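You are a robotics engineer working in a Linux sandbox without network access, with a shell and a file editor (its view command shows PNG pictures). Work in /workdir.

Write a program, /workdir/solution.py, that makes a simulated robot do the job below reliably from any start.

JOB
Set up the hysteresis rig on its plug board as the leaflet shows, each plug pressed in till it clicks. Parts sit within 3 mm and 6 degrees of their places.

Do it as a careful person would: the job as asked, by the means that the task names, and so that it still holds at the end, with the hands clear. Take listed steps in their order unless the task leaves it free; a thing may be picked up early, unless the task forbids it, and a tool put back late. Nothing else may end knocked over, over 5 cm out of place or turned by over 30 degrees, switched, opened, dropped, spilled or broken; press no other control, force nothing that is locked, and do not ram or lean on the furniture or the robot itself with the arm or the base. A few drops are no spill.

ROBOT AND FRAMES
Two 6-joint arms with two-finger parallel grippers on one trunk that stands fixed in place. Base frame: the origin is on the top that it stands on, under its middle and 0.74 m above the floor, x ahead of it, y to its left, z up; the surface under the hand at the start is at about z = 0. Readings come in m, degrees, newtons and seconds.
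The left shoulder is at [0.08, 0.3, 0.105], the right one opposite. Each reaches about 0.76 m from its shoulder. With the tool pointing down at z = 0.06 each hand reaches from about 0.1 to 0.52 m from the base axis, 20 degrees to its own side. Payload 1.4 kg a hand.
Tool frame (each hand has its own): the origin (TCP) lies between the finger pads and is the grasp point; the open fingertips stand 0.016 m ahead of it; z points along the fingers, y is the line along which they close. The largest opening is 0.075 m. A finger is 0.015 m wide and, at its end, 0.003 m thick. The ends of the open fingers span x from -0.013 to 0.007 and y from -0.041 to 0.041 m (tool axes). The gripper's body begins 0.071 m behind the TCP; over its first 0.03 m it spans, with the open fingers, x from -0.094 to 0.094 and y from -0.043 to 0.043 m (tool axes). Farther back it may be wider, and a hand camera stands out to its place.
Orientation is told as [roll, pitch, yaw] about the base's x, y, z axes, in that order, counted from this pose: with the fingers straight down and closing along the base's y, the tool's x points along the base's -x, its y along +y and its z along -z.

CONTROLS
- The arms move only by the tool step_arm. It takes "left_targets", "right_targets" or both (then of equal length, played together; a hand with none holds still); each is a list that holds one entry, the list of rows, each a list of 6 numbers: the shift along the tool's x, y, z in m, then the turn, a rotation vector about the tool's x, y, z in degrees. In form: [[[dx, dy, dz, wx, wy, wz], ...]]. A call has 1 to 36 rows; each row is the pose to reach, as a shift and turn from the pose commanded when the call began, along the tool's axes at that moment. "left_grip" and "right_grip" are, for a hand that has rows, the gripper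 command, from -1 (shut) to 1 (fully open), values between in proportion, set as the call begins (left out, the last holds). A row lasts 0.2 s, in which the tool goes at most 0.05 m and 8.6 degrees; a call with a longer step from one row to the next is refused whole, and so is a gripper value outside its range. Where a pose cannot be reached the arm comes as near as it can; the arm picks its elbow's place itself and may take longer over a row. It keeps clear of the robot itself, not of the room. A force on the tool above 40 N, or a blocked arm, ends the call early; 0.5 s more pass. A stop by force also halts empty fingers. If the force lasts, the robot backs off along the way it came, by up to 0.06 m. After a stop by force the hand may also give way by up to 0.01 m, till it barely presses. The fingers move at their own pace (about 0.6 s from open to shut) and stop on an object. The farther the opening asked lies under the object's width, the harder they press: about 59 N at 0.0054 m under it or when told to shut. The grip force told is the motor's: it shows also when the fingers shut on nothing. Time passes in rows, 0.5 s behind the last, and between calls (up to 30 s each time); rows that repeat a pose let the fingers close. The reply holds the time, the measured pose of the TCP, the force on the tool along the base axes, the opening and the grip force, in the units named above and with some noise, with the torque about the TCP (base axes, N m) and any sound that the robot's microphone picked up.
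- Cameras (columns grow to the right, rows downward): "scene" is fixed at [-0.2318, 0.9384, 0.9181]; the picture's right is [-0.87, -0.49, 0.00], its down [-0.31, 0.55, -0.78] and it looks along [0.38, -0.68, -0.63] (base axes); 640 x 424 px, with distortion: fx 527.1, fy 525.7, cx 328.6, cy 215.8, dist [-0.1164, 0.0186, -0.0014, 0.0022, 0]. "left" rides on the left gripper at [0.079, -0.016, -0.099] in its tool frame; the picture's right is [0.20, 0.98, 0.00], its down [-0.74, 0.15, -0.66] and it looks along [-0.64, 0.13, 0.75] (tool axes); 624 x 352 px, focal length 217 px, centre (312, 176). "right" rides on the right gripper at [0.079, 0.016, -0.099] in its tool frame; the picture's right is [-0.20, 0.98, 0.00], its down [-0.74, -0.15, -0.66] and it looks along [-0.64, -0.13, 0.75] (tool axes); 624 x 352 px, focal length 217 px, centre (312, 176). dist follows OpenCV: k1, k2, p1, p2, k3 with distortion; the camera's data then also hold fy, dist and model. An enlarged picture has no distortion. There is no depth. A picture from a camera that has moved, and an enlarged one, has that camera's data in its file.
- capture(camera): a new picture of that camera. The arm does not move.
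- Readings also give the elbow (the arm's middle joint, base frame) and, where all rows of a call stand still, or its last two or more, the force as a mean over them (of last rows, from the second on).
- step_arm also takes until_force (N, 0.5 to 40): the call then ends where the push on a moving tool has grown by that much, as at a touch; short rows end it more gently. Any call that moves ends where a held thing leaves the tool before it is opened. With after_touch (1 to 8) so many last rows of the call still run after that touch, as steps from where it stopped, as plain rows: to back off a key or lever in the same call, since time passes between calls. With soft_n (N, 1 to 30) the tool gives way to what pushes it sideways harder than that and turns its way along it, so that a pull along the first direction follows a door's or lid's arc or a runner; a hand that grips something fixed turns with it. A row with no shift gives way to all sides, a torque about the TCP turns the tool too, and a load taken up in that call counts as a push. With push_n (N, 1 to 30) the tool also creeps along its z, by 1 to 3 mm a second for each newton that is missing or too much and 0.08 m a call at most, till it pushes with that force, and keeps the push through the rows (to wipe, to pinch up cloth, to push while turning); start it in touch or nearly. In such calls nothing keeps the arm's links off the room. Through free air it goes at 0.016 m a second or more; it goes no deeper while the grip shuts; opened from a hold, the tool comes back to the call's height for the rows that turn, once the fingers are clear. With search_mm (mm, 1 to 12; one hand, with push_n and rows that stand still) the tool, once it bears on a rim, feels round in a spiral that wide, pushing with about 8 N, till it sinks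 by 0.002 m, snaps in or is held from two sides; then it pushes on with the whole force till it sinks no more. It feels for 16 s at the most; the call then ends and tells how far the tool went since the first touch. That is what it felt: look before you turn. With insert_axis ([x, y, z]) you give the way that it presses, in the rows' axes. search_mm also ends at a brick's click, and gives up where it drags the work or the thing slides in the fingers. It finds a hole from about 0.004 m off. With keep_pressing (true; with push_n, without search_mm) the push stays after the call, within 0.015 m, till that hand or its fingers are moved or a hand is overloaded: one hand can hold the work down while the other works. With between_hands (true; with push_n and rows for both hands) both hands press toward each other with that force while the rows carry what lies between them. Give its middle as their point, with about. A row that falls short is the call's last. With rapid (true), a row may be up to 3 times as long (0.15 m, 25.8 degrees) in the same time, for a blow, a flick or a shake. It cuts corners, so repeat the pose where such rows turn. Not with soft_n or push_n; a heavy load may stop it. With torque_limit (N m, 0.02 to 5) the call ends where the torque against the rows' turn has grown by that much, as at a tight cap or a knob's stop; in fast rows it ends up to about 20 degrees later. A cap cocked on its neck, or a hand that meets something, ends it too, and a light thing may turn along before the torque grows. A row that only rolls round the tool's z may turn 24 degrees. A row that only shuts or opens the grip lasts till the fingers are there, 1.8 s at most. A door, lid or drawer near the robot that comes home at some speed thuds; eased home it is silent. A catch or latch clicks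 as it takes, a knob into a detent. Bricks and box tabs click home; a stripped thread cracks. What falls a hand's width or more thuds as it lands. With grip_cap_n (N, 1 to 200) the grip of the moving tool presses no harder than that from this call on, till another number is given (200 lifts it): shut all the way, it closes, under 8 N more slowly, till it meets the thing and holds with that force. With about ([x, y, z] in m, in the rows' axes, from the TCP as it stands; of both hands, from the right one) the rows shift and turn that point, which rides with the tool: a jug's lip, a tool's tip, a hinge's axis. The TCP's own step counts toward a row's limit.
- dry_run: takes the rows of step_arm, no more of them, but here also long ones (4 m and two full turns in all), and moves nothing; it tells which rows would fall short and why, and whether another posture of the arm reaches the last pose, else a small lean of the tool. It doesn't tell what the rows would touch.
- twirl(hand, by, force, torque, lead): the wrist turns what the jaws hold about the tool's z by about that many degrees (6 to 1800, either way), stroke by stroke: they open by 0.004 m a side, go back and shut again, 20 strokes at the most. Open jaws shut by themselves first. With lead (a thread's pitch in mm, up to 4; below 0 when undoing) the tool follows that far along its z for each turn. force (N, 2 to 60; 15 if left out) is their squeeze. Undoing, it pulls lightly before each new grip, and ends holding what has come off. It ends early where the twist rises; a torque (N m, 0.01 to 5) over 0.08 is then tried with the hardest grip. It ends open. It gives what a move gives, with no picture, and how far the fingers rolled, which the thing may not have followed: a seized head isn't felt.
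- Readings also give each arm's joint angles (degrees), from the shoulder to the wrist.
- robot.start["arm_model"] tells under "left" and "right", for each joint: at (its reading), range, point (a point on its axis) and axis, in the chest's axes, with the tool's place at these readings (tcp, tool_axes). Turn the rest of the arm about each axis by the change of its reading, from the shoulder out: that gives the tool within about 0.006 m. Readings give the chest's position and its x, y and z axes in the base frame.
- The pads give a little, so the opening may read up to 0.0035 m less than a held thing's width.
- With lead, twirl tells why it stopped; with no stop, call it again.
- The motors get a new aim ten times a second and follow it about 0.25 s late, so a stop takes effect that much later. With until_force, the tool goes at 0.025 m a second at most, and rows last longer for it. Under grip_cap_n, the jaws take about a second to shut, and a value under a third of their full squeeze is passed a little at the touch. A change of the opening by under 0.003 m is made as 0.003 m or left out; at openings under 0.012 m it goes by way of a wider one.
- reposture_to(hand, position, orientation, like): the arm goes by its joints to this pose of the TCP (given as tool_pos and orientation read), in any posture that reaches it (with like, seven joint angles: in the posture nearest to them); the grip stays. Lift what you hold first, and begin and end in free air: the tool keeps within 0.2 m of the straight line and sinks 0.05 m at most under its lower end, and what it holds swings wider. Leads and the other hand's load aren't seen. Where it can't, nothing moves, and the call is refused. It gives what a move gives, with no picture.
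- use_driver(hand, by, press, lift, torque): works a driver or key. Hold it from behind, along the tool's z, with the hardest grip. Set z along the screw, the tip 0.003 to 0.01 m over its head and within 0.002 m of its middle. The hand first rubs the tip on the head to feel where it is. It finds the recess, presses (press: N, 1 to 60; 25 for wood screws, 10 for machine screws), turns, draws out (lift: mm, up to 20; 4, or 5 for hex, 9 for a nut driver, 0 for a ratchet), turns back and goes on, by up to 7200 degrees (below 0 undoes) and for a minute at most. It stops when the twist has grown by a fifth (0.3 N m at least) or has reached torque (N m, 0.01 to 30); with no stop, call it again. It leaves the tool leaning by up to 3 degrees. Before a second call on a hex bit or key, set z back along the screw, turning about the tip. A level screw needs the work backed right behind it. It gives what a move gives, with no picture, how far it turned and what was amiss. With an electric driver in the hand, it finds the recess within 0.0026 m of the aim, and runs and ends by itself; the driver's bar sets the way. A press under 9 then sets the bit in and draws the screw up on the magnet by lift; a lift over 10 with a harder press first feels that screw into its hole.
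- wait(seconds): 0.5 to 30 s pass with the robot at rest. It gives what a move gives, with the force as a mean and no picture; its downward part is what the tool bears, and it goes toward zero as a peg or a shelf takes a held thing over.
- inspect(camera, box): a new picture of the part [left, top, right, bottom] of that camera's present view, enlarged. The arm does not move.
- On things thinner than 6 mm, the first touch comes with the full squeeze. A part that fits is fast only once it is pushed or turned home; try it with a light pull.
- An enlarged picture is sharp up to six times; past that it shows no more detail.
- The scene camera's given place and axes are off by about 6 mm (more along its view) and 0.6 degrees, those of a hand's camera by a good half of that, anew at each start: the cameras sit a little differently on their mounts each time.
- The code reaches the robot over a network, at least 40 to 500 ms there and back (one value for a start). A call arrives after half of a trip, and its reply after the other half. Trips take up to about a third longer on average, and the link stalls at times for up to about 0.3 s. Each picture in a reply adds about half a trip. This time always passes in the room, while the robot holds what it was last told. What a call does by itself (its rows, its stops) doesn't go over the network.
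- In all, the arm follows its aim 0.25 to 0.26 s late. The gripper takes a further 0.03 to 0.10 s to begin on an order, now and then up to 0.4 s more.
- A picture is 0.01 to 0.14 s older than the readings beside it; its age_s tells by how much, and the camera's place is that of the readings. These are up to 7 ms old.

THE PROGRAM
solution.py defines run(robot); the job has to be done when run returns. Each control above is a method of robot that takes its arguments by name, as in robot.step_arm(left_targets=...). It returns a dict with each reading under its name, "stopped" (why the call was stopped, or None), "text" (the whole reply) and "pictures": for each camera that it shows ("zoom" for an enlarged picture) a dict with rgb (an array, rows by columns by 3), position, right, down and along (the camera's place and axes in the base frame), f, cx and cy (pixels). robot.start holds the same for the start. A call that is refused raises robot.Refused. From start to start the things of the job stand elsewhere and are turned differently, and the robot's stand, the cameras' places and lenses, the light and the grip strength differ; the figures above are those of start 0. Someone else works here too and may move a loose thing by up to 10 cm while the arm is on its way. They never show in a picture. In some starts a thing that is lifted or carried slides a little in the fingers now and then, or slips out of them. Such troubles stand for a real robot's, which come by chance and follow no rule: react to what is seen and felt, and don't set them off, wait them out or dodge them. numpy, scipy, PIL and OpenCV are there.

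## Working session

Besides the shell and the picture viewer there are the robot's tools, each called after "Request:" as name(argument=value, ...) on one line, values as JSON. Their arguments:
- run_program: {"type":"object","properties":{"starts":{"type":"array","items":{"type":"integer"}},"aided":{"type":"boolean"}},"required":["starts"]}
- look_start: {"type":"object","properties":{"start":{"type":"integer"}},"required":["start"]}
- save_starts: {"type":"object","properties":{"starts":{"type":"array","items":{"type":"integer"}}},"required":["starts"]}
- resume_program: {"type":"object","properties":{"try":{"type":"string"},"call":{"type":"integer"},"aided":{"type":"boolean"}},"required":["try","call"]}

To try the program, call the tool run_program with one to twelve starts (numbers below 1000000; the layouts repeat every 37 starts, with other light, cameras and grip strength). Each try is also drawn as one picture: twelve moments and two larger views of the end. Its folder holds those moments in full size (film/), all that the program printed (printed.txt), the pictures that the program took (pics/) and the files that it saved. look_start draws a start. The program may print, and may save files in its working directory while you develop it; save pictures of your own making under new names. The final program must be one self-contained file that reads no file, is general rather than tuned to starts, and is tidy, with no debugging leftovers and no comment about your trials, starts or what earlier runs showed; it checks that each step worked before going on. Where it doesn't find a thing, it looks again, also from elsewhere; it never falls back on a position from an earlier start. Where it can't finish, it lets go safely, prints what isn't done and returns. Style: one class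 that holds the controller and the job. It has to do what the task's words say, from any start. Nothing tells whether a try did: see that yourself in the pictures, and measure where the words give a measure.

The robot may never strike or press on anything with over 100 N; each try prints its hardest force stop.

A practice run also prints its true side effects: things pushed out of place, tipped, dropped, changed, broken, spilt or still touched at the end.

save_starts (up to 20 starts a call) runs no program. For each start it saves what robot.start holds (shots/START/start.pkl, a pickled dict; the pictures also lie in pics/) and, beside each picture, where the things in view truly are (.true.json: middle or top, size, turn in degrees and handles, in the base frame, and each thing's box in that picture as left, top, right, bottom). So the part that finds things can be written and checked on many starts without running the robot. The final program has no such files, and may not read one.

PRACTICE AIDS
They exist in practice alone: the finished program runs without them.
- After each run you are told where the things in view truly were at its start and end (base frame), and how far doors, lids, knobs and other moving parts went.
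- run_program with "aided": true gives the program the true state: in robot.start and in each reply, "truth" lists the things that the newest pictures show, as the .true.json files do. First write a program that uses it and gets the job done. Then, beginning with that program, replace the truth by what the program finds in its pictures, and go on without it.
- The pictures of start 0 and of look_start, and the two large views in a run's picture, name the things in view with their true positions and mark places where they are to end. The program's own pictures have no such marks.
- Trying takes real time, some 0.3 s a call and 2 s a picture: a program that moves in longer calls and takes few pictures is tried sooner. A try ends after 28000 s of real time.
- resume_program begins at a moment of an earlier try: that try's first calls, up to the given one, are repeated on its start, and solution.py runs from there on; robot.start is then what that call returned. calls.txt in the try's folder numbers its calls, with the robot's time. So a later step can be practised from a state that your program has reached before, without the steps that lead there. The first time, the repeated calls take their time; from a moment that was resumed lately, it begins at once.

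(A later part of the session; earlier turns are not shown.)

View /workdir/viz/f.png

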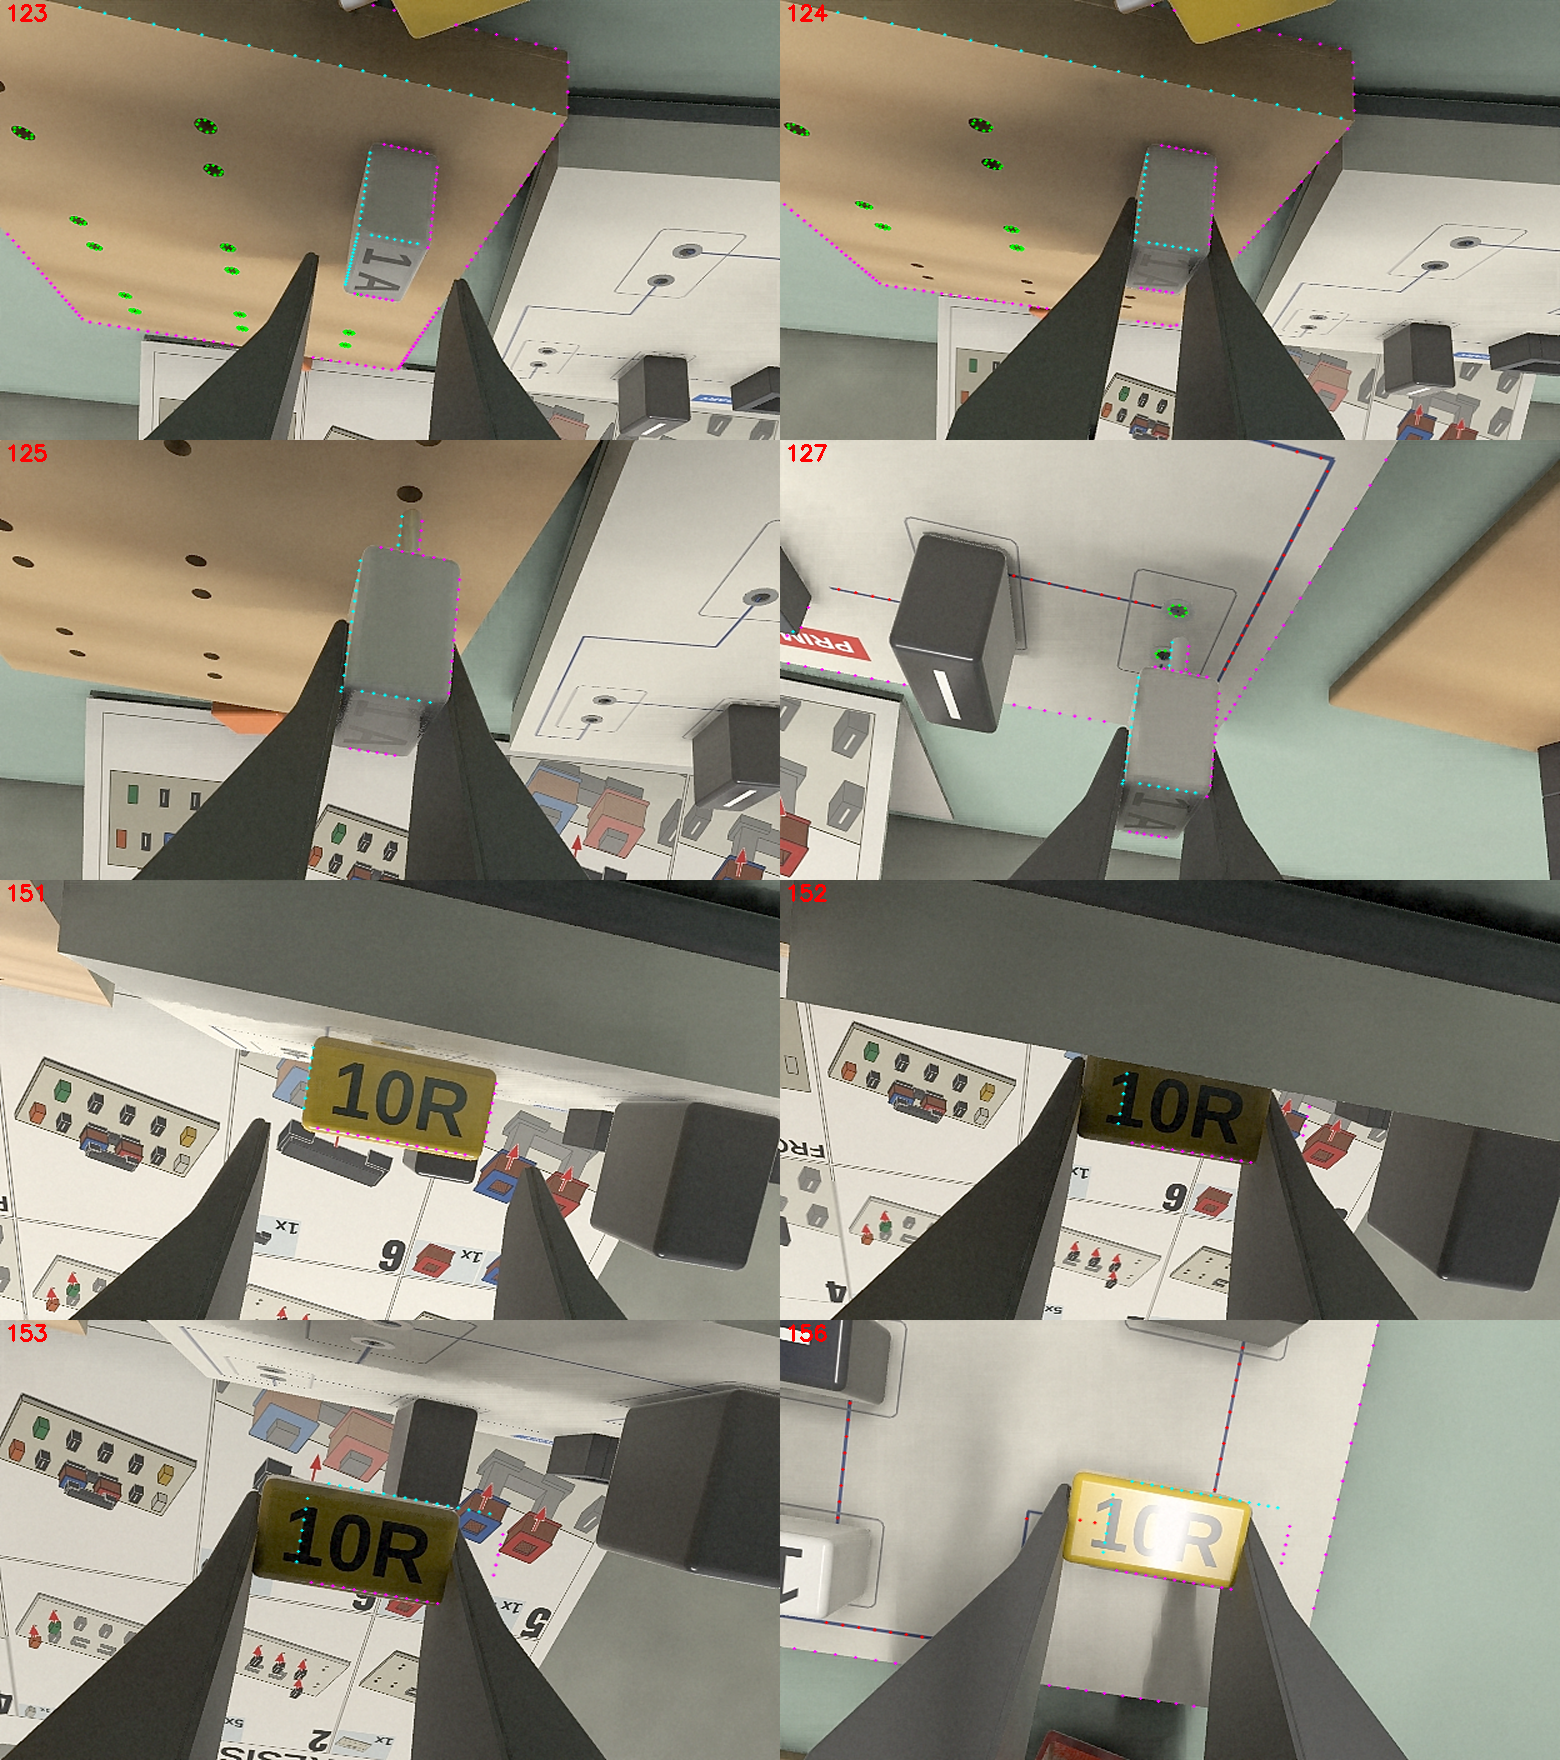

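```bash
cd /workdir && export OMP_NUM_THREADS=1; for r in 032_start2 032_start6 026_start1 026_start2; do echo == $r; grep -B5 -E "TROUBLE.*(not where|not show)" runs/$r/trace.txt | grep -E " fit|TROUBLE|pick" | cut -c1-150 | sed 's/  */ /g'; done; echo; cat runs/0{18,26,32}_start*/trace.txt | grep -E "held\(0\.[1-9]" | cut -c1-120 | sed 's/  */ /g' | head -40
```

```text
== 032_start2
365 pick link hand=right cost=8.22 tool=[ 326 -435 18] z[ 0.7 0.1 -0.7] x[-0.7 -0.1 -0.7] width=0.036 gap=0.0045 on=None
372 fit 96 link 0.29 n82 c0.43 [-0.4 -0.9 0.4 0.1 -0.3 -0.2]
372 TROUBLE the link plug is not where it was
478 fit 151 link 0.37 n82 c0.54 [ 0.5 -2.1 0.5 -0. -0.2 0.7]
480 fit 152 link 0.17 n55 c0.21 [ 3. 0.4 0.3 -0. 0. 2.2]
480 TROUBLE the link plug is not where it was
768 fit 242 block 0.74 n140 c0.92 [-0.2 -1. 0.4 -0.1 -0.1 0. ]
768 fit 242 white 0.23 n61 c0.59 [ 0.7 -0.1 0.1 0. 0.1 -0.5]
768 TROUBLE the fuse plug is not where it was
1149 fit 350 board 0.90 n165 c1.00 [ 0.9 0.9 0.9 -0. -0.2 0.2]
1149 fit 350 core 0.73 n37 c1.00 [ 0.5 -0.1 0. 0. -0.2 0. ]
1152 fit 351 held(-0.03) red 0.51 n121 c0.24 [-0. 0.1 0. -0. 0. -0. ]
1152 TROUBLE the red coil does not show in the fingers
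== 032_start6
1363 fit 396 board 0.74 n230 c1.00 [-0.1 0.6 1.5 -0. -0.1 -0. ]
1363 fit 396 orange 0.34 n53 c0.77 [-0.4 0.1 0.2 -0.1 0.1 -0.4]
1363 TROUBLE the orange resistor plug is not where it was
== 026_start1
241 pick yoke hand=left cost=5.62 tool=[241 182 29] z[ 0.1 -0.1 -1. ] x[-0.7 0.7 -0.1] width=0.02 gap=0.007 on=None
250 fit 82 yoke 0.02 n99 c0.06 [-0.9 -0.5 -0. 0.4 -0. -1.9]
250 TROUBLE the ferrite yoke is not where it was
== 026_start2
145 fit 65 held(0.00) red 0.50 n122 c0.24 [-0.2 0.2 -0. 0. 0.2 -0.1]
145 TROUBLE the red coil does not show in the fingers

576 fit 184 held(0.10) white 0.53 n66 c0.57 [ 0.3 1.1 0. -1.8 -1. 0.2]
781 fit 253 held(0.10) yellow 0.47 n56 c0.79 [ 0. -0.1 0.2 0. -0. -0. ]
339 fit 113 held(0.12) white 0.62 n55 c0.65 [ 0.1 -0. -0.3 2.8 -0.4 0.2]
116 fit 59 held(0.11) link 0.71 n47 c1.00 [ 0.1 1.2 -0.7 -1.9 -0.1 -0. ]
118 fit 60 held(0.13) link 0.65 n55 c1.00 [-0. 1.3 -0.9 -6.9 0. 0.1]
167 fit 73 held(0.11) link 0.65 n52 c1.00 [-0.1 0.4 -0.4 -1.5 0.1 -0. ]
177 fit 74 held(0.11) link 0.62 n82 c1.00 [ 0.1 -0.7 0.3 7.3 -0.2 -0.3]
197 fit 80 held(0.12) core 0.64 n54 c1.00 [-0.1 0.4 -3. 4.5 0.7 0.1]
203 fit 82 held(0.13) core 0.62 n47 c1.00 [-0.1 -1.4 8.1 -1.7 -0.6 -0.5]
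229 fit 88 held(0.10) core 0.50 n48 c1.00 [ 0. 0.1 0.1 -0.3 -0.4 0. ]
124 fit 61 held(0.13) core 0.66 n74 c1.00 [-0.1 1.7 0.8 -0. 0.2 0.5]
246 fit 75 held(0.29) link 0.77 n69 c1.00 [-0.2 2.7 2.1 1.3 -0. -0. ]
696 fit 229 held(0.11) white 0.70 n65 c1.00 [ 0.4 0.9 0.9 -3. 0.6 0.2]
872 fit 297 held(0.14) white 0.63 n47 c0.76 [ 0.6 1. 2.6 -3. 0. -0.1]
125 fit 59 held(0.13) link 0.73 n41 c1.00 [ 0. 0.8 -0.5 -1.1 0.1 0.1]
127 fit 60 held(0.12) link 0.61 n70 c1.00 [-0. -1.1 0.7 4.9 0. 0.1]
863 fit 312 held(0.10) link 0.53 n46 c1.00 [ 0.7 -1.6 -1.5 -0. 0.3 -0. ]
208 fit 70 held(0.10) link 0.68 n75 c1.00 [-0.8 -1.6 1.5 1.7 -0.1 -0.1]
488 fit 125 held(0.17) white 0.70 n37 c1.00 [-3.1 -0.1 1.8 0.3 2.2 0.1]
```

```bash
cd /workdir; wc -l src/*.py; ls dev runs | head -120
```

```text
   142 src/a_geom.py
   207 src/b_shapes.py
   235 src/c_vision.py
    61 src/d_calib.py
   269 src/e_find.py
   286 src/f_plan.py
   744 src/g_rig.py
  1944 total
dev:
b1.py
b2.py
b3.py
b4.py
b5.py
base.py
build.sh
c1.py
c2.py
c3.py
c4.py
crop.py
dbg.py
e1.py
ed.py
fake.py
fitarm.py
kin.py
l1.py
lab.py
lib.py
mkstate.py
mont.py
p1.py
p2.py
p3.py
pnp.py
r1.py
rect.py
resume.sh
rl.py
show.py
sum.sh
t1.py
t10.py
t11.py
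t12.py
t13.py
t14.py
t15.py
t16.py
t17.py
t18.py
t19.py
t2.py
t20.py
t21.py
t22.py
t23.py
t3.py
t4.py
t5.py
t6.py
t7.py
t8.py
t9.py
tr.sh
v1.py
v2.py
v3.py
v4.py
v5.py
v6.py
v7.py
v8.py
v9.py
x1.py
x10.py
x11.py
x12.py
x13.py
x14.py
x2.py
x3.py
x4.py
x5.py
x6.py
x7.py
x8.py
x9.py

runs:
002_start1
003_start1
004_start11
005_start11
006_start11
007_start11
008_start3
010_start0
010_start1
010_start10
010_start13
010_start15
010_start18
010_start2
010_start3
010_start4
010_start9
011_start1
012_start1
013_start1
014_start1
014_start2
015_start1
015_start2
016_start11
016_start12
016_start14
016_start3
016_start5
016_start6
016_start7
016_start8
017_start1
017_start2
017_start5
017_start6
018_start1
```

```bash
cd /workdir; sed -n 1,520p src/g_rig.py
```

```text
# ---------------------------------------------------------------- the robot at work

# Joint angles of the right arm; the left arm mirrors them.
PARK = (-40, -15, 105, 80, 0, 0)
SURVEY = [(-35, -9, 93, 80, -17, 7), (-7, -16, 95, 77, 14, 78), (2, 13, 80, 74, 36, 99), (42, -8, 102, 79, 20, 107),
          (52, -13, 100, 77, -5, -32), (30, -31, 128, 25, 44, -93), (49, 1, 86, 79, 11, -87), (-37, 5, 88, 82, -45, -83),
          (0, 8, 107, 80, -39, -34)]
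MIRROR = {"right": np.ones(6), "left": np.array([-1, 1, 1, 1, -1, -1])}
PLAY = np.array([0.6, 0, 0, 0.5, 1, 1.2])
WIDEST, LOOKING = 0.075, 0.019
BLOCKED = 3.6 * MM  # A lag beyond what the joints' friction makes.
CORE_SEAT = shift(0, CRADLE_Y * MM, BOARD_TOP * MM)
# The leaflet's steps: the parts of each and their places on the board.
STEPS = [[(kind, shift(x * MM, y * MM, BOARD_TOP * MM)) for kind in kinds for x, y in SOCKETS[kind]]
         for kinds in (("link",), ("white", "yellow", "orange", "green"))]
STEPS += [[("core", CORE_SEAT)], *([(kind, CORE_SEAT @ shift(x * MM, 0, 0.04))] for kind, x in COILS.items()),
          [("yoke", CORE_SEAT @ shift(z=0.07))]]
NAMES = {"link": "link plug", "white": "fuse plug", "yellow": "yellow resistor plug", "orange": "orange resistor plug",
         "green": "capacitor plug", "core": "ferrite core", "red": "red coil", "blue": "blue coil", "yoke": "ferrite yoke"}
MOST_TROUBLES, MOST_TRANSFERS, MOST_DABS, MOST_TIPS = 14, 70, 18, 6


class HysteresisRig:
    """The controller of both arms and the job. Whatever goes wrong raises RuntimeError and leads to a new survey."""

    def __init__(self, robot):
        self.robot, self.rng = robot, np.random.default_rng(0)
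        self.held, self.way_out, self.stations, self.shunned, self.clicked = None, {}, [], [], False
        self.lens = {hand: robot.start["pictures"][hand] for hand in HANDS}
        self.read, self.joints, self.width, self.mounts, self.zero = {}, {}, {}, {}, dict.fromkeys(HANDS, 0)
        self.note(robot.start)
        for hand in HANDS:
            # The tool's readings lie a steady bit beside the cameras' places, and are brought in line with them.
            self.mounts[hand] = inverse(self.read[hand]) @ self.camera_pose(self.lens[hand])
            self.zero[hand] = self.read[hand][:3, :3] @ (self.mounts[hand][:3, 3] - CAMERA_PLACE[hand])
            self.mounts[hand][:3, 3] = CAMERA_PLACE[hand]
        self.note(robot.start)
        self.aim, self.aim_known = dict(self.read), dict.fromkeys(HANDS, True)
        self.errors = np.zeros(ERROR_COUNT)
        self.arms = {hand: arm_errors(self.errors, hand) for hand in HANDS}
        self.cast, self.slabs, self.parts, self.cloth = {}, {}, [], np.zeros(MAP_SIZE, np.float32)
        self.steps = [[Record(kind=kind, pose=pose, part=None) for kind, pose in step] for step in STEPS]

    # ------------------------------------------------------------ moving

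    def note(self, reply):
        self.reply = reply
        self.clicked |= "snap" in reply["text"]
        for hand in HANDS:
            pose = shift(*np.array(reply[hand + "_tool_pos"]) + self.zero[hand])
            pose[:3, :3] = Rotation.from_euler("xyz", reply[hand + "_orientation"], degrees=True).as_matrix() @ DOWN[:3, :3]
            self.read[hand], self.joints[hand], self.width[hand] = pose, backward(hand, pose), reply[hand + "_grip_width"]

    def tool(self, hand):
        return true_tool(self.arms[hand], self.joints[hand])

    def lag(self, hand):
        """How far the tool is above the pose that it was sent to: it grows as the tool presses on something."""
        return self.read[hand][2, 3] - self.aim[hand][2, 3]

    def play(self, hand, rows, touching=False, **options):
        """Sends the arm through rows of joint angles and keeps track of the pose that it was last sent to."""
        if joint_room(np.array(rows)).min() < -1:
            raise RuntimeError("a pose is out of reach")
        poses = forward(hand, np.array(rows))
        for first in range(0, len(poses), 36):
            steps = [twist_of(inverse(self.aim[hand]) @ pose) / (1, 1, 1, DEG, DEG, DEG) for pose in poses[first:first + 36]]
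            self.note(self.robot.step_arm(**{hand + "_targets": [np.array(steps).tolist()]}, **options))
            self.aim[hand] = poses[first:first + 36][-1]
            self.trace_move(hand, len(steps), touching, options)  #D
            miss = twist_of(inverse(self.aim[hand]) @ self.read[hand])
            allowed = 4 * MM if "out of reach" in self.reply["text"] else np.inf if touching or not self.aim_known[hand] else 0.015
            if self.reply["stopped"] or np.linalg.norm(miss[:3]) > allowed:
                self.aim[hand], self.aim_known[hand] = self.read[hand], False
                raise RuntimeError(f"the arm was stopped: {self.reply['stopped']}" if self.reply["stopped"] else "the arm fell short")
        if not touching:
            self.aim[hand] = self.aim[hand] @ pose_of(miss * (0.3 if self.aim_known[hand] else 1))
            self.aim_known[hand] = True

    def follow(self, hand, waypoints, pace=0.04, **options):
        """Moves through joint waypoints, slowly at both ends."""
        waypoints = [backward(hand, self.aim[hand]), *waypoints]
        if not np.isfinite(waypoints).all():
            raise RuntimeError("a pose is out of reach")
        dense = np.concatenate([np.linspace(a, b, 25) for a, b in zip(waypoints, waypoints[1:])])
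        poses = forward(hand, dense)
        way = np.r_[0, np.cumsum([max(distance, angle * 0.005) + 1e-7 for distance, angle in map(apart, poses, poses[1:])])]
        speed = np.minimum(min(pace, 0.038), 0.008 + 0.5 * np.minimum(way, way[-1] - way))
        clock = np.r_[0, np.cumsum(np.diff(way) / np.maximum(speed[1:], speed[:-1]))]
        ticks = np.linspace(0, clock[-1], int(clock[-1]) + 2)[1:]
        rows = np.stack([np.interp(ticks, clock, column) for column in dense.T], 1)
        self.play(hand, [*rows, rows[-1]], **options)

    def line(self, hand, tool, pace=0.02, **options):
        """Moves the tool straight to a pose."""
        start = true_tool(self.arms[hand], backward(hand, self.aim[hand]))
        twist = twist_of(inverse(start) @ tool)
        self.follow(hand, joints_for(self.arms[hand], np.array([start @ pose_of(twist * k / 4) for k in (1, 2, 3, 4)])), pace, **options)

    def ease_to(self, hand, tool, touching=False):
        """Comes down to a pose with every joint turning one way, so that its play always lies on the same side."""
        joints, above = joints_for(self.arms[hand], np.array([tool, shift(z=6 * MM) @ tool]))
        start = above + np.where(above - joints > -0.1, PLAY, -PLAY)
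        self.play(hand, [start, start, (start + joints) / 2, joints, joints], touching)

    def set_fingers(self, hand, opening, touching=True):
        self.play(hand, [backward(hand, self.aim[hand])], touching, **self.grip(hand, opening))

    @staticmethod
    def grip(hand, opening):
        return {hand + "_grip": float(np.clip(2 * opening / WIDEST - 1, -1, 1))}

    def heights(self, without=None, more=()):
        """The height map of everything that is known to stand on the table."""
        slabs = {name: pose for name, pose in self.slabs.items() if name != "leaflet"}
        leaflet = leaflet_solids(self.slabs["leaflet"]) if "leaflet" in self.slabs else []
        return height_map([*FIXTURES, *leaflet, *solids_of(slabs, self.standing(without)), *more])

    def standing(self, without=None):
        return [part for part in self.parts if part is not without and not (self.held and part is self.held.part)]

    def holds(self, hand):
        return self.held is not None and self.held.hand == hand

    def tool_points(self, hand, opening):
        """Points on the gripper and on what it holds."""
        if self.holds(hand):
            return np.r_[gripper_points(hand, self.width[hand]), carry(inverse(self.held.grasp), SHAPES[self.held.part.kind].outline)]
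        return gripper_points(hand, opening)

    def travel(self, hand, joints, opening=LOOKING):
        """Goes round or over everything to these joint angles; the other arm is parked first."""
        other = OTHER[hand]
        if not np.allclose(joints, PARK * MIRROR[hand]):
            self.park(other)
        heights = self.heights(more=arm_solids(self.arms[other], self.joints[other], self.width[other]))
        near_map, points = widened(heights, MM) - 2 * MM, self.tool_points(hand, opening)
        for margin, cloth in ((0.02, self.cloth), (0.008, 0.5 * self.cloth)):
            path = route(near_map, widened(np.maximum(heights, cloth), margin), self.arms[hand], self.joints[hand], joints, points, self.rng)
            if path:
                return self.follow(hand, path, 2 * margin, **({} if self.holds(hand) else self.grip(hand, opening)))
        raise RuntimeError("there is no free way")

    def park(self, hand):
        if abs(self.joints[hand] - PARK * MIRROR[hand]).max() > 4:
            self.travel(hand, PARK * MIRROR[hand])

    def leave(self, hand):
        """Takes the hand out of a tight place by the way that was kept free for it."""
        if hand in self.way_out:
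            self.line(hand, self.way_out.pop(hand))

    # ------------------------------------------------------------ looking

    @staticmethod
    def camera_pose(picture):
        u, _, v = np.linalg.svd(np.c_[picture["right"], picture["down"], picture["along"]])
        pose = shift(*picture["position"])
        pose[:3, :3] = u @ v
        return pose

    def mount(self, hand):
        return self.mounts[hand] @ self.arms[hand].mount

    def picture(self, hand, box=None):
        """A view from the hand's camera, enlarged to the box if one is given."""
        reply = self.robot.inspect(camera=hand, box=box) if box else self.robot.capture(camera=hand)
        picture = reply["pictures"]["zoom" if box else hand]
        self.clicked |= "snap" in reply["text"]
        self.read[hand] = self.camera_pose(picture) @ inverse(self.mounts[hand])
        self.joints[hand] = backward(hand, self.read[hand])
        view = Record(hand=hand, joints=self.joints[hand], rgb=picture["rgb"], f=picture["f"], whole=not box,
                      centre=np.array([picture["cx"], picture["cy"]]) - 0.5, carried=gripper_solids(self.width[hand]),
                      image=cv2.GaussianBlur(picture["rgb"], (0, 0), 0.6), blurred=cv2.GaussianBlur(picture["rgb"], (0, 0), 1.8))
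        self.set_pose(view)
        self.trace_view(view)  #D
        return view

    def set_pose(self, view):
        tool = true_tool(self.arms[view.hand], view.joints)
        view.pose, view.obstacles = tool @ self.mount(view.hand), placed(view.carried, tool)

    def prepare(self, view, margin):
        """Labels the view's colours, leaving out the hand."""
        view.labels = labelled(view.rgb, self.cast[view.hand])
        paint(view, view.obstacles, margin)
        view.pale = np.where(view.labels == LABEL["dark"], labelled(view.rgb, self.cast[view.hand], 1.7), view.labels)
        return view

    def look(self, hand, point, size):
        """An enlarged view that takes in so many metres round the point."""
        lens = self.lens[hand]
        whole = np.array(lens["rgb"].shape[1::-1])
        x, y, z = carry(inverse(self.tool(hand) @ self.mount(hand)), point[None])[0]
        extent = whole * np.clip(size * lens["f"] / z / whole[1], 1 / 6, 1)
        corner = np.clip(np.array([x, y]) / z * lens["f"] + (lens["cx"], lens["cy"]) - extent / 2, 0, whole - extent)
        return self.prepare(self.picture(hand, np.r_[corner, corner + extent].round().astype(int).tolist()), MM)

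    def with_load(self, view):
        """The view with what the hand holds counted as a part of the hand."""
        if self.holds(view.hand):
            view.carried = view.carried + placed(SHAPES[self.held.part.kind].solids, inverse(self.held.grasp))
            self.set_pose(view)
        return view

    def look_around(self, point, count, size=0.14):
        """Near views of a point from different sides."""
        far_map, solids = widened(np.maximum(self.heights(), self.cloth), 0.025), solids_of(self.slabs, self.standing())
        choices = {hand: viewpoints(far_map, self.arms[hand], self.mount(hand), point, solids, self.tool_points(hand, LOOKING), self.rng)
                   for hand in HANDS}
        hand = max(HANDS, key=lambda hand: len(choices[hand][0]))
        joints, eyes = choices[hand]
        views = []
        for index in spread_out(eyes, min(count, len(eyes))) if len(eyes) else ():
            self.travel(hand, joints[index])
            views.append(self.prepare(self.with_load(self.look(hand, point, size)), 3 * MM))
        return views

    def survey(self):
        """Looks over the whole table with both hands, and learns from it where everything is, the hands included."""
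        views = []
        for hand in HANDS:
            self.park(hand)
        for hand in HANDS:
            width, height = self.lens[hand]["rgb"].shape[1::-1]
            poses, heights = SURVEY * MIRROR[hand], widened(self.heights(), 0.012)
            for joints in poses[arm_is_clear(heights, self.arms[hand], poses, self.tool_points(hand, LOOKING))]:
                self.travel(hand, joints)
                boxes = [0, 0, width // 2, height // 2], [width // 2, 0, width, height // 2], None
                views += [self.with_load(self.picture(hand, box)) for box in boxes]
            if hand not in self.cast:
                self.cast[hand] = colour_cast([view for view in views if view.hand == hand])
        self.locate_slabs([self.prepare(view, 3 * MM) for view in views])
        self.locate_parts(views)

    def locate_slabs(self, views):
        """Finds the board, the block, the tray and the leaflet, and the arms' errors from how they show."""
        wholes = [view for view in views if view.whole]

        def sightings(name, pose, reaches, prior):
            result = []
            for group in (views[first:first + 3] for first in range(0, len(views), 3)):
                found = fit(group if reaches[0] < 10 else group[2:], SHAPES[name], pose, prior, reaches)
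                if found.count > 50 and found.score > 0.4:
                    information = loosened(found.information * found.score ** 4, stiffness(0.6, 0.12)) + np.eye(6)
                    result.append(Record(hand=group[0].hand, name=name, joints=group[0].joints, seen=inverse(group[0].pose) @ found.pose,
                                         root=np.linalg.cholesky(information).T, weight=(found.score - 0.4) * found.count))
            return result

        def learn(slabs, seen):
            if len(seen) < 3:
                raise RuntimeError("the plug board does not show")
            self.errors, slabs, _ = calibrate(self.errors, slabs, seen, self.mounts)
            self.arms = {hand: arm_errors(self.errors, hand) for hand in HANDS}
            for view in views:
                self.set_pose(view)
            return slabs
< truncated lines 258-277 >
...e, pose)

    def move_slab(self, name, pose):
        """Notes a slab's new place; what is seated in it goes along."""
        for part in self.parts:
            if part.on == name:
                part.pose = pose @ inverse(self.slabs[name]) @ part.pose
        self.slabs[name] = pose

    def goals(self):
        return [goal for step in self.steps for goal in step]

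    def locate_parts(self, views):
        """Finds the parts that are not yet in place, with nearer looks where one is doubtful or missing."""
        self.check_goals(views)
        known = [goal.part for goal in self.goals() if goal.part]
        former = [part for part in self.standing() if all(part is not other for other in known)]
        if self.held:
            self.held.part.pose = shift(z=1)
            known.append(self.held.part)
        for looks_left in (2, 1, 0):
            colours = colour_map(views, self.slabs, known)
            found = find_parts(views, colours, self.slabs, known, former, self.rng)
            for part in found:
                part.pose = part.pose if part.on else settled(part.kind, part.pose, self.slabs)
            self.parts = known + found
            self.cloth = cloth_heights(colours, solids_of(self.slabs, self.parts))
            self.trace_parts()  #D
            known = known + [part for part in found if part.merit > SURE]
            former = [part for part in found if part.merit <= SURE]
            points = [middle_of(part) for part in former]
            for kind, count in PART_COUNTS.items():
                if sum(part.kind == kind for part in self.parts) < count:
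                    points += spots(colours, kind, solids_of(self.slabs, self.parts))[:2]
            if not points or not looks_left:
                return
            for point in points[:4]:
                views = views + self.look_around(point, 3)

    def check_goals(self, views):
        """Takes back every goal whose part these views plainly do not show in its place."""
        for goal in self.goals():
            if goal.part:
                share, count = colour_share(views, SHAPES[goal.kind], goal.part.pose, solids_of(self.slabs, self.standing(goal.part)))
                self.trace("check", goal.kind, share=share, count=count)  #D
                if count > 12 and share < 0.3:
                    goal.part.on, goal.part = None, None

    def sight_slab(self, view, name):
        """Where this view shows the board or the block; its noted place follows by half."""
        others = {other: pose for other, pose in self.slabs.items() if other != name}
        obstacles = solids_of(others, self.standing()) + self.load_solids(view.hand)
        pose = self.slabs[name]
        frame = shift(*self.tool(view.hand)[:2, 3], pose[2, 3])
        found = refit(view, SHAPES[name], pose, frame, (4, 4, 1.5), (0.5, 0.5, 1.2), obstacles, self.rng)
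        self.trace_fit(view, name, pose, found, obstacles)  #D
        if found.score < 0.4 or found.count < 20:
            raise RuntimeError(f"the {name} is not where it was")
        step = twist_of(inverse(frame) @ found.pose @ inverse(pose) @ frame) * (0.5, 0.5, 0, 0, 0, 0.5)
        self.move_slab(name, frame @ pose_of(step) @ inverse(frame) @ pose)
        return found.pose

    def load_solids(self, hand):
        return placed(SHAPES[self.held.part.kind].solids, self.tool(hand) @ inverse(self.held.grasp)) if self.holds(hand) else []

    def sight(self, hand, part):
        """Where the hand, standing close before it, sees a part; how deep it lies follows from what bears it."""
        shape, level = SHAPES[part.kind], abs(part.pose[2, :3]).max() > 0.9999
        view = self.look(hand, middle_of(part), 0.12 if part.on or part.kind not in SOCKETS else 0.09)
        change, spread = np.eye(4), ((2.5, 2.5, 0.6), (0.3, 0.3, 4)) if level else ((2.5, 2.5, 1.5), (2, 2, 4))
        if part.on:
            change = self.sight_slab(view, part.on) @ inverse(self.slabs[part.on])
            spread = (0.3, 0.3, 0.2 if part.on == "block" else 2), (0.3, 0.3, 1)
        obstacles = placed(solids_of(self.slabs, self.standing(part)), change)
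        frame = change @ shift(*part.pose[:3, 3] if part.on else middle_of(part))
        found = refit(view, shape, change @ part.pose, frame, *spread, obstacles, self.rng)
        self.trace_fit(view, part.kind, change @ part.pose, found, obstacles)  #D
        if found.score < 0.35 or found.share < 0.25:
            raise RuntimeError(f"the {NAMES[part.kind]} is not where it was")
        part.pose = settled(part.kind, found.pose, self.slabs) if level and not part.on else inverse(change) @ found.pose
        return found.pose

    def sight_held(self, view):
        """Measures how the part lies in the fingers; its distance from the camera is kept unless it has slid."""
        held, tool = self.held, self.tool(view.hand)
        shape, pose = SHAPES[held.part.kind], tool @ inverse(squared(held.grasp))
        x, _, z = carry(inverse(held.grasp), shape.middle[None])[0] - self.mount(view.hand)[:3, 3]
        frame = tool @ turn(1, np.arctan2(x, z) / DEG)
        kept, slid = (refit(view, shape, pose, frame, *spread, [], self.rng)
                      for spread in (((1, 0.5, 0.25), (0.3, 0.4, 0.3)), ((5, 0.5, 3), (0.3, 10, 0.3))))
        found = slid if slid.score > kept.score + 0.1 else kept
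        self.trace_fit(view, held.part.kind, pose, found, [], f"held({slid.score - kept.score:.2f})")  #D
        if found.score < 0.4 or found.share < 0.25:
            raise RuntimeError(f"the {NAMES[held.part.kind]} does not show in the fingers")
        held.grasp = inverse(found.pose) @ tool

    def look_at_held(self):
        hand, shape = self.held.hand, SHAPES[self.held.part.kind]
        self.sight_held(self.look(hand, carry(self.tool(hand) @ inverse(self.held.grasp), shape.middle[None])[0], 0.05 + 2 * shape.half.max()))

    # ------------------------------------------------------------ planning

    def places_for(self, part, goal, heights, count):
        """The goal in every way round, and so many places where the part could be set down on its way."""
        board = self.slabs["board"]
        turns = turn(2, np.arange(0, 360, 90 if part.kind in COILS else 180))
        places = [Record(pose=board @ goal.pose @ way, on="board", goal=goal, extra=0) for way in turns] if goal else []
        if count and goal and part.kind in SOCKETS:
            places += [Record(pose=seat @ way, on=name, goal=None, extra=1 if name == "block" else 3)
                       for name, seat in plug_seats(self.slabs) for way in turns
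                       if all(apart(seat, other.pose)[0] > 0.03 for other in self.standing(part))]
        if count:
            centre = self.tool(self.held.hand)[:3, 3] if self.held else middle_of(part)
            free = np.maximum(heights, widened(self.cloth, 0.02) * (widened(self.cloth, 0.02) > 0.021))
            rests = [pose for kind, pose in self.stations if kind == part.kind] + list(resting_places(part.kind, free, centre, count, self.rng))
            places += [Record(pose=pose, on=None, goal=None, extra=0.5) for pose in rests]
        return places

    def place_costs(self, maps, hand, kind, grasps, places, gap=FINGER_GAPS[1]):
        """The cost of each place with each grasp; sockets have to be in the camera's view, and failures are shunned."""
        poses, seated = np.array([place.pose for place in places]), np.array([place.on is not None for place in places])
        costs = handling_costs(maps, self.arms[hand], grasps, poses, np.where(seated, ENTRY[kind] + 0.018, 0.03), gap)
        dip = camera_dip(poses, grasps)
        costs += np.where(seated[:, None], np.where(dip > 0.33, 5 * np.maximum(0.62 - dip, 0), np.inf), 2.5 * np.maximum(0.45 - dip, 0))
        for failed in (tool for own, tool in self.shunned if own == hand):
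            for i in np.flatnonzero(np.linalg.norm(poses[:, :3, 3] - failed[:3, 3], axis=1) < 0.09):
                tools = inverse(failed) @ poses[i] @ grasps.tool
                costs[i] += 2 * (np.linalg.norm(tools[:, :3, 3], axis=1) < 0.02) * (np.trace(tools[:, :3, :3], axis1=1, axis2=2) > 2.85)
        return costs

    def maps(self, part):
        heights = self.heights(part)
        return heights, [widened(heights, MM)] + [widened(np.maximum(heights, self.cloth), margin) for margin in (3 * MM, 6 * MM)]

    def plan(self, part, goal, count):
        """The cheapest chain of transfers that takes a part to its goal: its cost and its first grasp."""
        heights, maps = self.maps(part)
        grasps, places = GRASPS[part.kind], self.places_for(part, goal, heights, count)
        costs = np.hstack([self.place_costs(maps, hand, part.kind, grasps, places) for hand in HANDS])
        arrived, holding = costs_to_go(costs, places)
        plan = Record(part=part, goal=goal, places=places, arrived=arrived, maps=maps)
        if self.held:
            plan.cost = self.best_place(plan)[0]
            return plan
        roomy, tight = (np.hstack([self.place_costs(maps, hand, part.kind, grasps, [part], gap)[0] for hand in HANDS]) for gap in FINGER_GAPS[1:])
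        totals = np.minimum(roomy, tight + 0.7) + holding
        hand, index = divmod(totals.argmin(), len(grasps.tool))
        plan.cost, plan.hand, plan.grasp, plan.width = totals.min(), HANDS[hand], grasps.tool[index], grasps.width[index]
        return plan

    def best_place(self, plan):
        """The cheapest of the plan's places for the part as it lies in the fingers, and its cost."""
        held = self.held
        grasp = Record(tool=held.grasp[None], width=np.array([held.width]), cost=np.zeros(1))
        roomy, tight = (self.place_costs([plan.maps[0] - sunk, *plan.maps[1:]], held.hand, held.part.kind, grasp, plan.places, gap)[:, 0]
                        for gap, sunk in zip(FINGER_GAPS[1:], (0, 1.5 * MM)))
        totals = np.minimum(roomy, tight + 0.7) + plan.arrived
        return totals.min(), plan.places[totals.argmin()]

    def best_plan(self, goals):
        """A plan for one of these goals; those farthest from the plug block's arm come first."""
        for goal in sorted(goals, key=lambda goal: -np.linalg.norm((self.slabs["board"] @ goal.pose)[:3, 3] - arm_root("right"))):
            parts = [self.held.part] if self.held else [part for part in self.parts if all(part is not other.part for other in self.goals())]
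            parts = [part for part in parts if part.kind == goal.kind]
            best = Record(cost=np.inf)
            for count, good_enough in ((0, 5), (400, 10), (1600, np.inf)):
                best = min([best] + [self.plan(part, goal, count) for part in parts], key=lambda plan: plan.cost)
                if best.cost < good_enough:
                    self.stations = [(goal.kind, place.pose) for place, cost in zip(best.places, best.arrived) if not place.on and cost < best.cost][-200:]
                    return best
        raise RuntimeError("no way to bring the " + " or the ".join(sorted({NAMES[goal.kind] for goal in goals})))

    def finger_gap(self, heights, hand, tool, width):
        """The widest gap beside a part that the fingers have room for."""
        return next((gap for gap in FINGER_GAPS if headroom(heights, carry(tool, gripper_points(hand, width + 2 * gap))) > 0), FINGER_GAPS[-1])

    # ------------------------------------------------------------ handling

    def pick(self, plan):
        """Takes the part up; returns False if it lies so differently that a new plan is needed."""
        hand, part, grasp = plan.hand, plan.part, plan.grasp
        planned = part.pose @ grasp
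        gap = self.finger_gap(plan.maps[1], hand, planned, plan.width)
        gap = max(gap, min(self.finger_gap(plan.maps[0], hand, planned, plan.width), FINGER_GAPS[1]))
        self.trace("pick", part.kind, hand=hand, cost=plan.cost, tool=planned, width=plan.width, gap=gap, on=part.on)  #D
        self.shunned.append((hand, planned))
        self.travel(hand, joints_for(self.arms[hand], planned @ shift(z=-BACK_OFF)), plan.width + 2 * gap)
        tool = self.sight(hand, part) @ grasp
        distance, angle = apart(planned, tool)
        if distance > 8 * MM or angle > 12:
            self.shunned.pop()
            return False
        self.way_out[hand] = tool @ shift(z=-BACK_OFF)
        self.line(hand, tool @ shift(z=-0.026))
        tool = self.sight(hand, part) @ grasp
        self.line(hand, tool @ shift(z=-0.022))
        self.line(hand, tool, 0.008, touching=True)
        if np.linalg.norm(self.read[hand][:3, 3] - self.aim[hand][:3, 3]) > 3.5 * MM:
            raise RuntimeError(f"the fingers do not get round the {NAMES[part.kind]}")
        self.set_fingers(hand, 0)
        if abs(self.width[hand] + MM - plan.width) > 3.5 * MM:
            self.set_fingers(hand, min(plan.width, self.width[hand] + 0.02) + 2 * gap)
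            raise RuntimeError(f"the fingers do not shut squarely on the {NAMES[part.kind]}")
        self.held = Record(hand=hand, part=part, grasp=grasp, width=plan.width, origin=part.pose, troubles=0)
        self.way_out[hand] = shift(z=ENTRY[part.kind] + 0.018 if part.on else 0.03) @ tool
        offset = twist_of(inverse(grasp) @ inverse(self.sight(hand, part)) @ self.tool(hand))
        self.held.grasp, part.on = grasp @ pose_of(offset * (1, 1, 1, 0, 1, 0)), None
        self.leave(hand)
        self.look_at_held()
        self.shunned.pop()
        return True

    def bring(self, pose, pace=0.02, **options):
        """Moves the held part straight to a pose."""
        self.line(self.held.hand, pose @ self.held.grasp, pace, **options)

    def release(self, pose, heights):
        """Lets the part go where it is and draws the hand back."""
        held = self.held
        tool = pose @ held.grasp
        self.set_fingers(held.hand, held.width + 2 * self.finger_gap(heights, held.hand, self.tool(held.hand), held.width))
        self.held, self.way_out[held.hand] = None, tool @ shift(z=-BACK_OFF)
        self.leave(held.hand)

    def set_down(self, place, heights):
        """Sets the held part down on flat ground."""
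        hand, part, pose = self.held.hand, self.held.part, place.pose
        self.travel(hand, joints_for(self.arms[hand], shift(z=0.03) @ pose @ self.held.grasp))
        self.look_at_held()
        self.way_out[hand] = shift(z=0.03) @ pose @ self.held.grasp
        self.bring(shift(z=6 * MM) @ pose)
        for depth in (1.5 * MM, 3.5 * MM):
            self.bring(shift(z=-depth) @ pose, 0.004, touching=True)
            if self.lag(hand) > MM:
                break
        if self.lag(hand) > 6.5 * MM:
            raise RuntimeError(f"something is in the way of the {NAMES[part.kind]}")
        pose = shift(z=self.lag(hand) - depth) @ pose
        self.bring(pose, touching=True)
        part.pose = place.pose
        self.release(pose, heights)

    def sight_target(self, place, seat):
        """Where the hand sees the held part's seat; the part is measured in the same view."""
```

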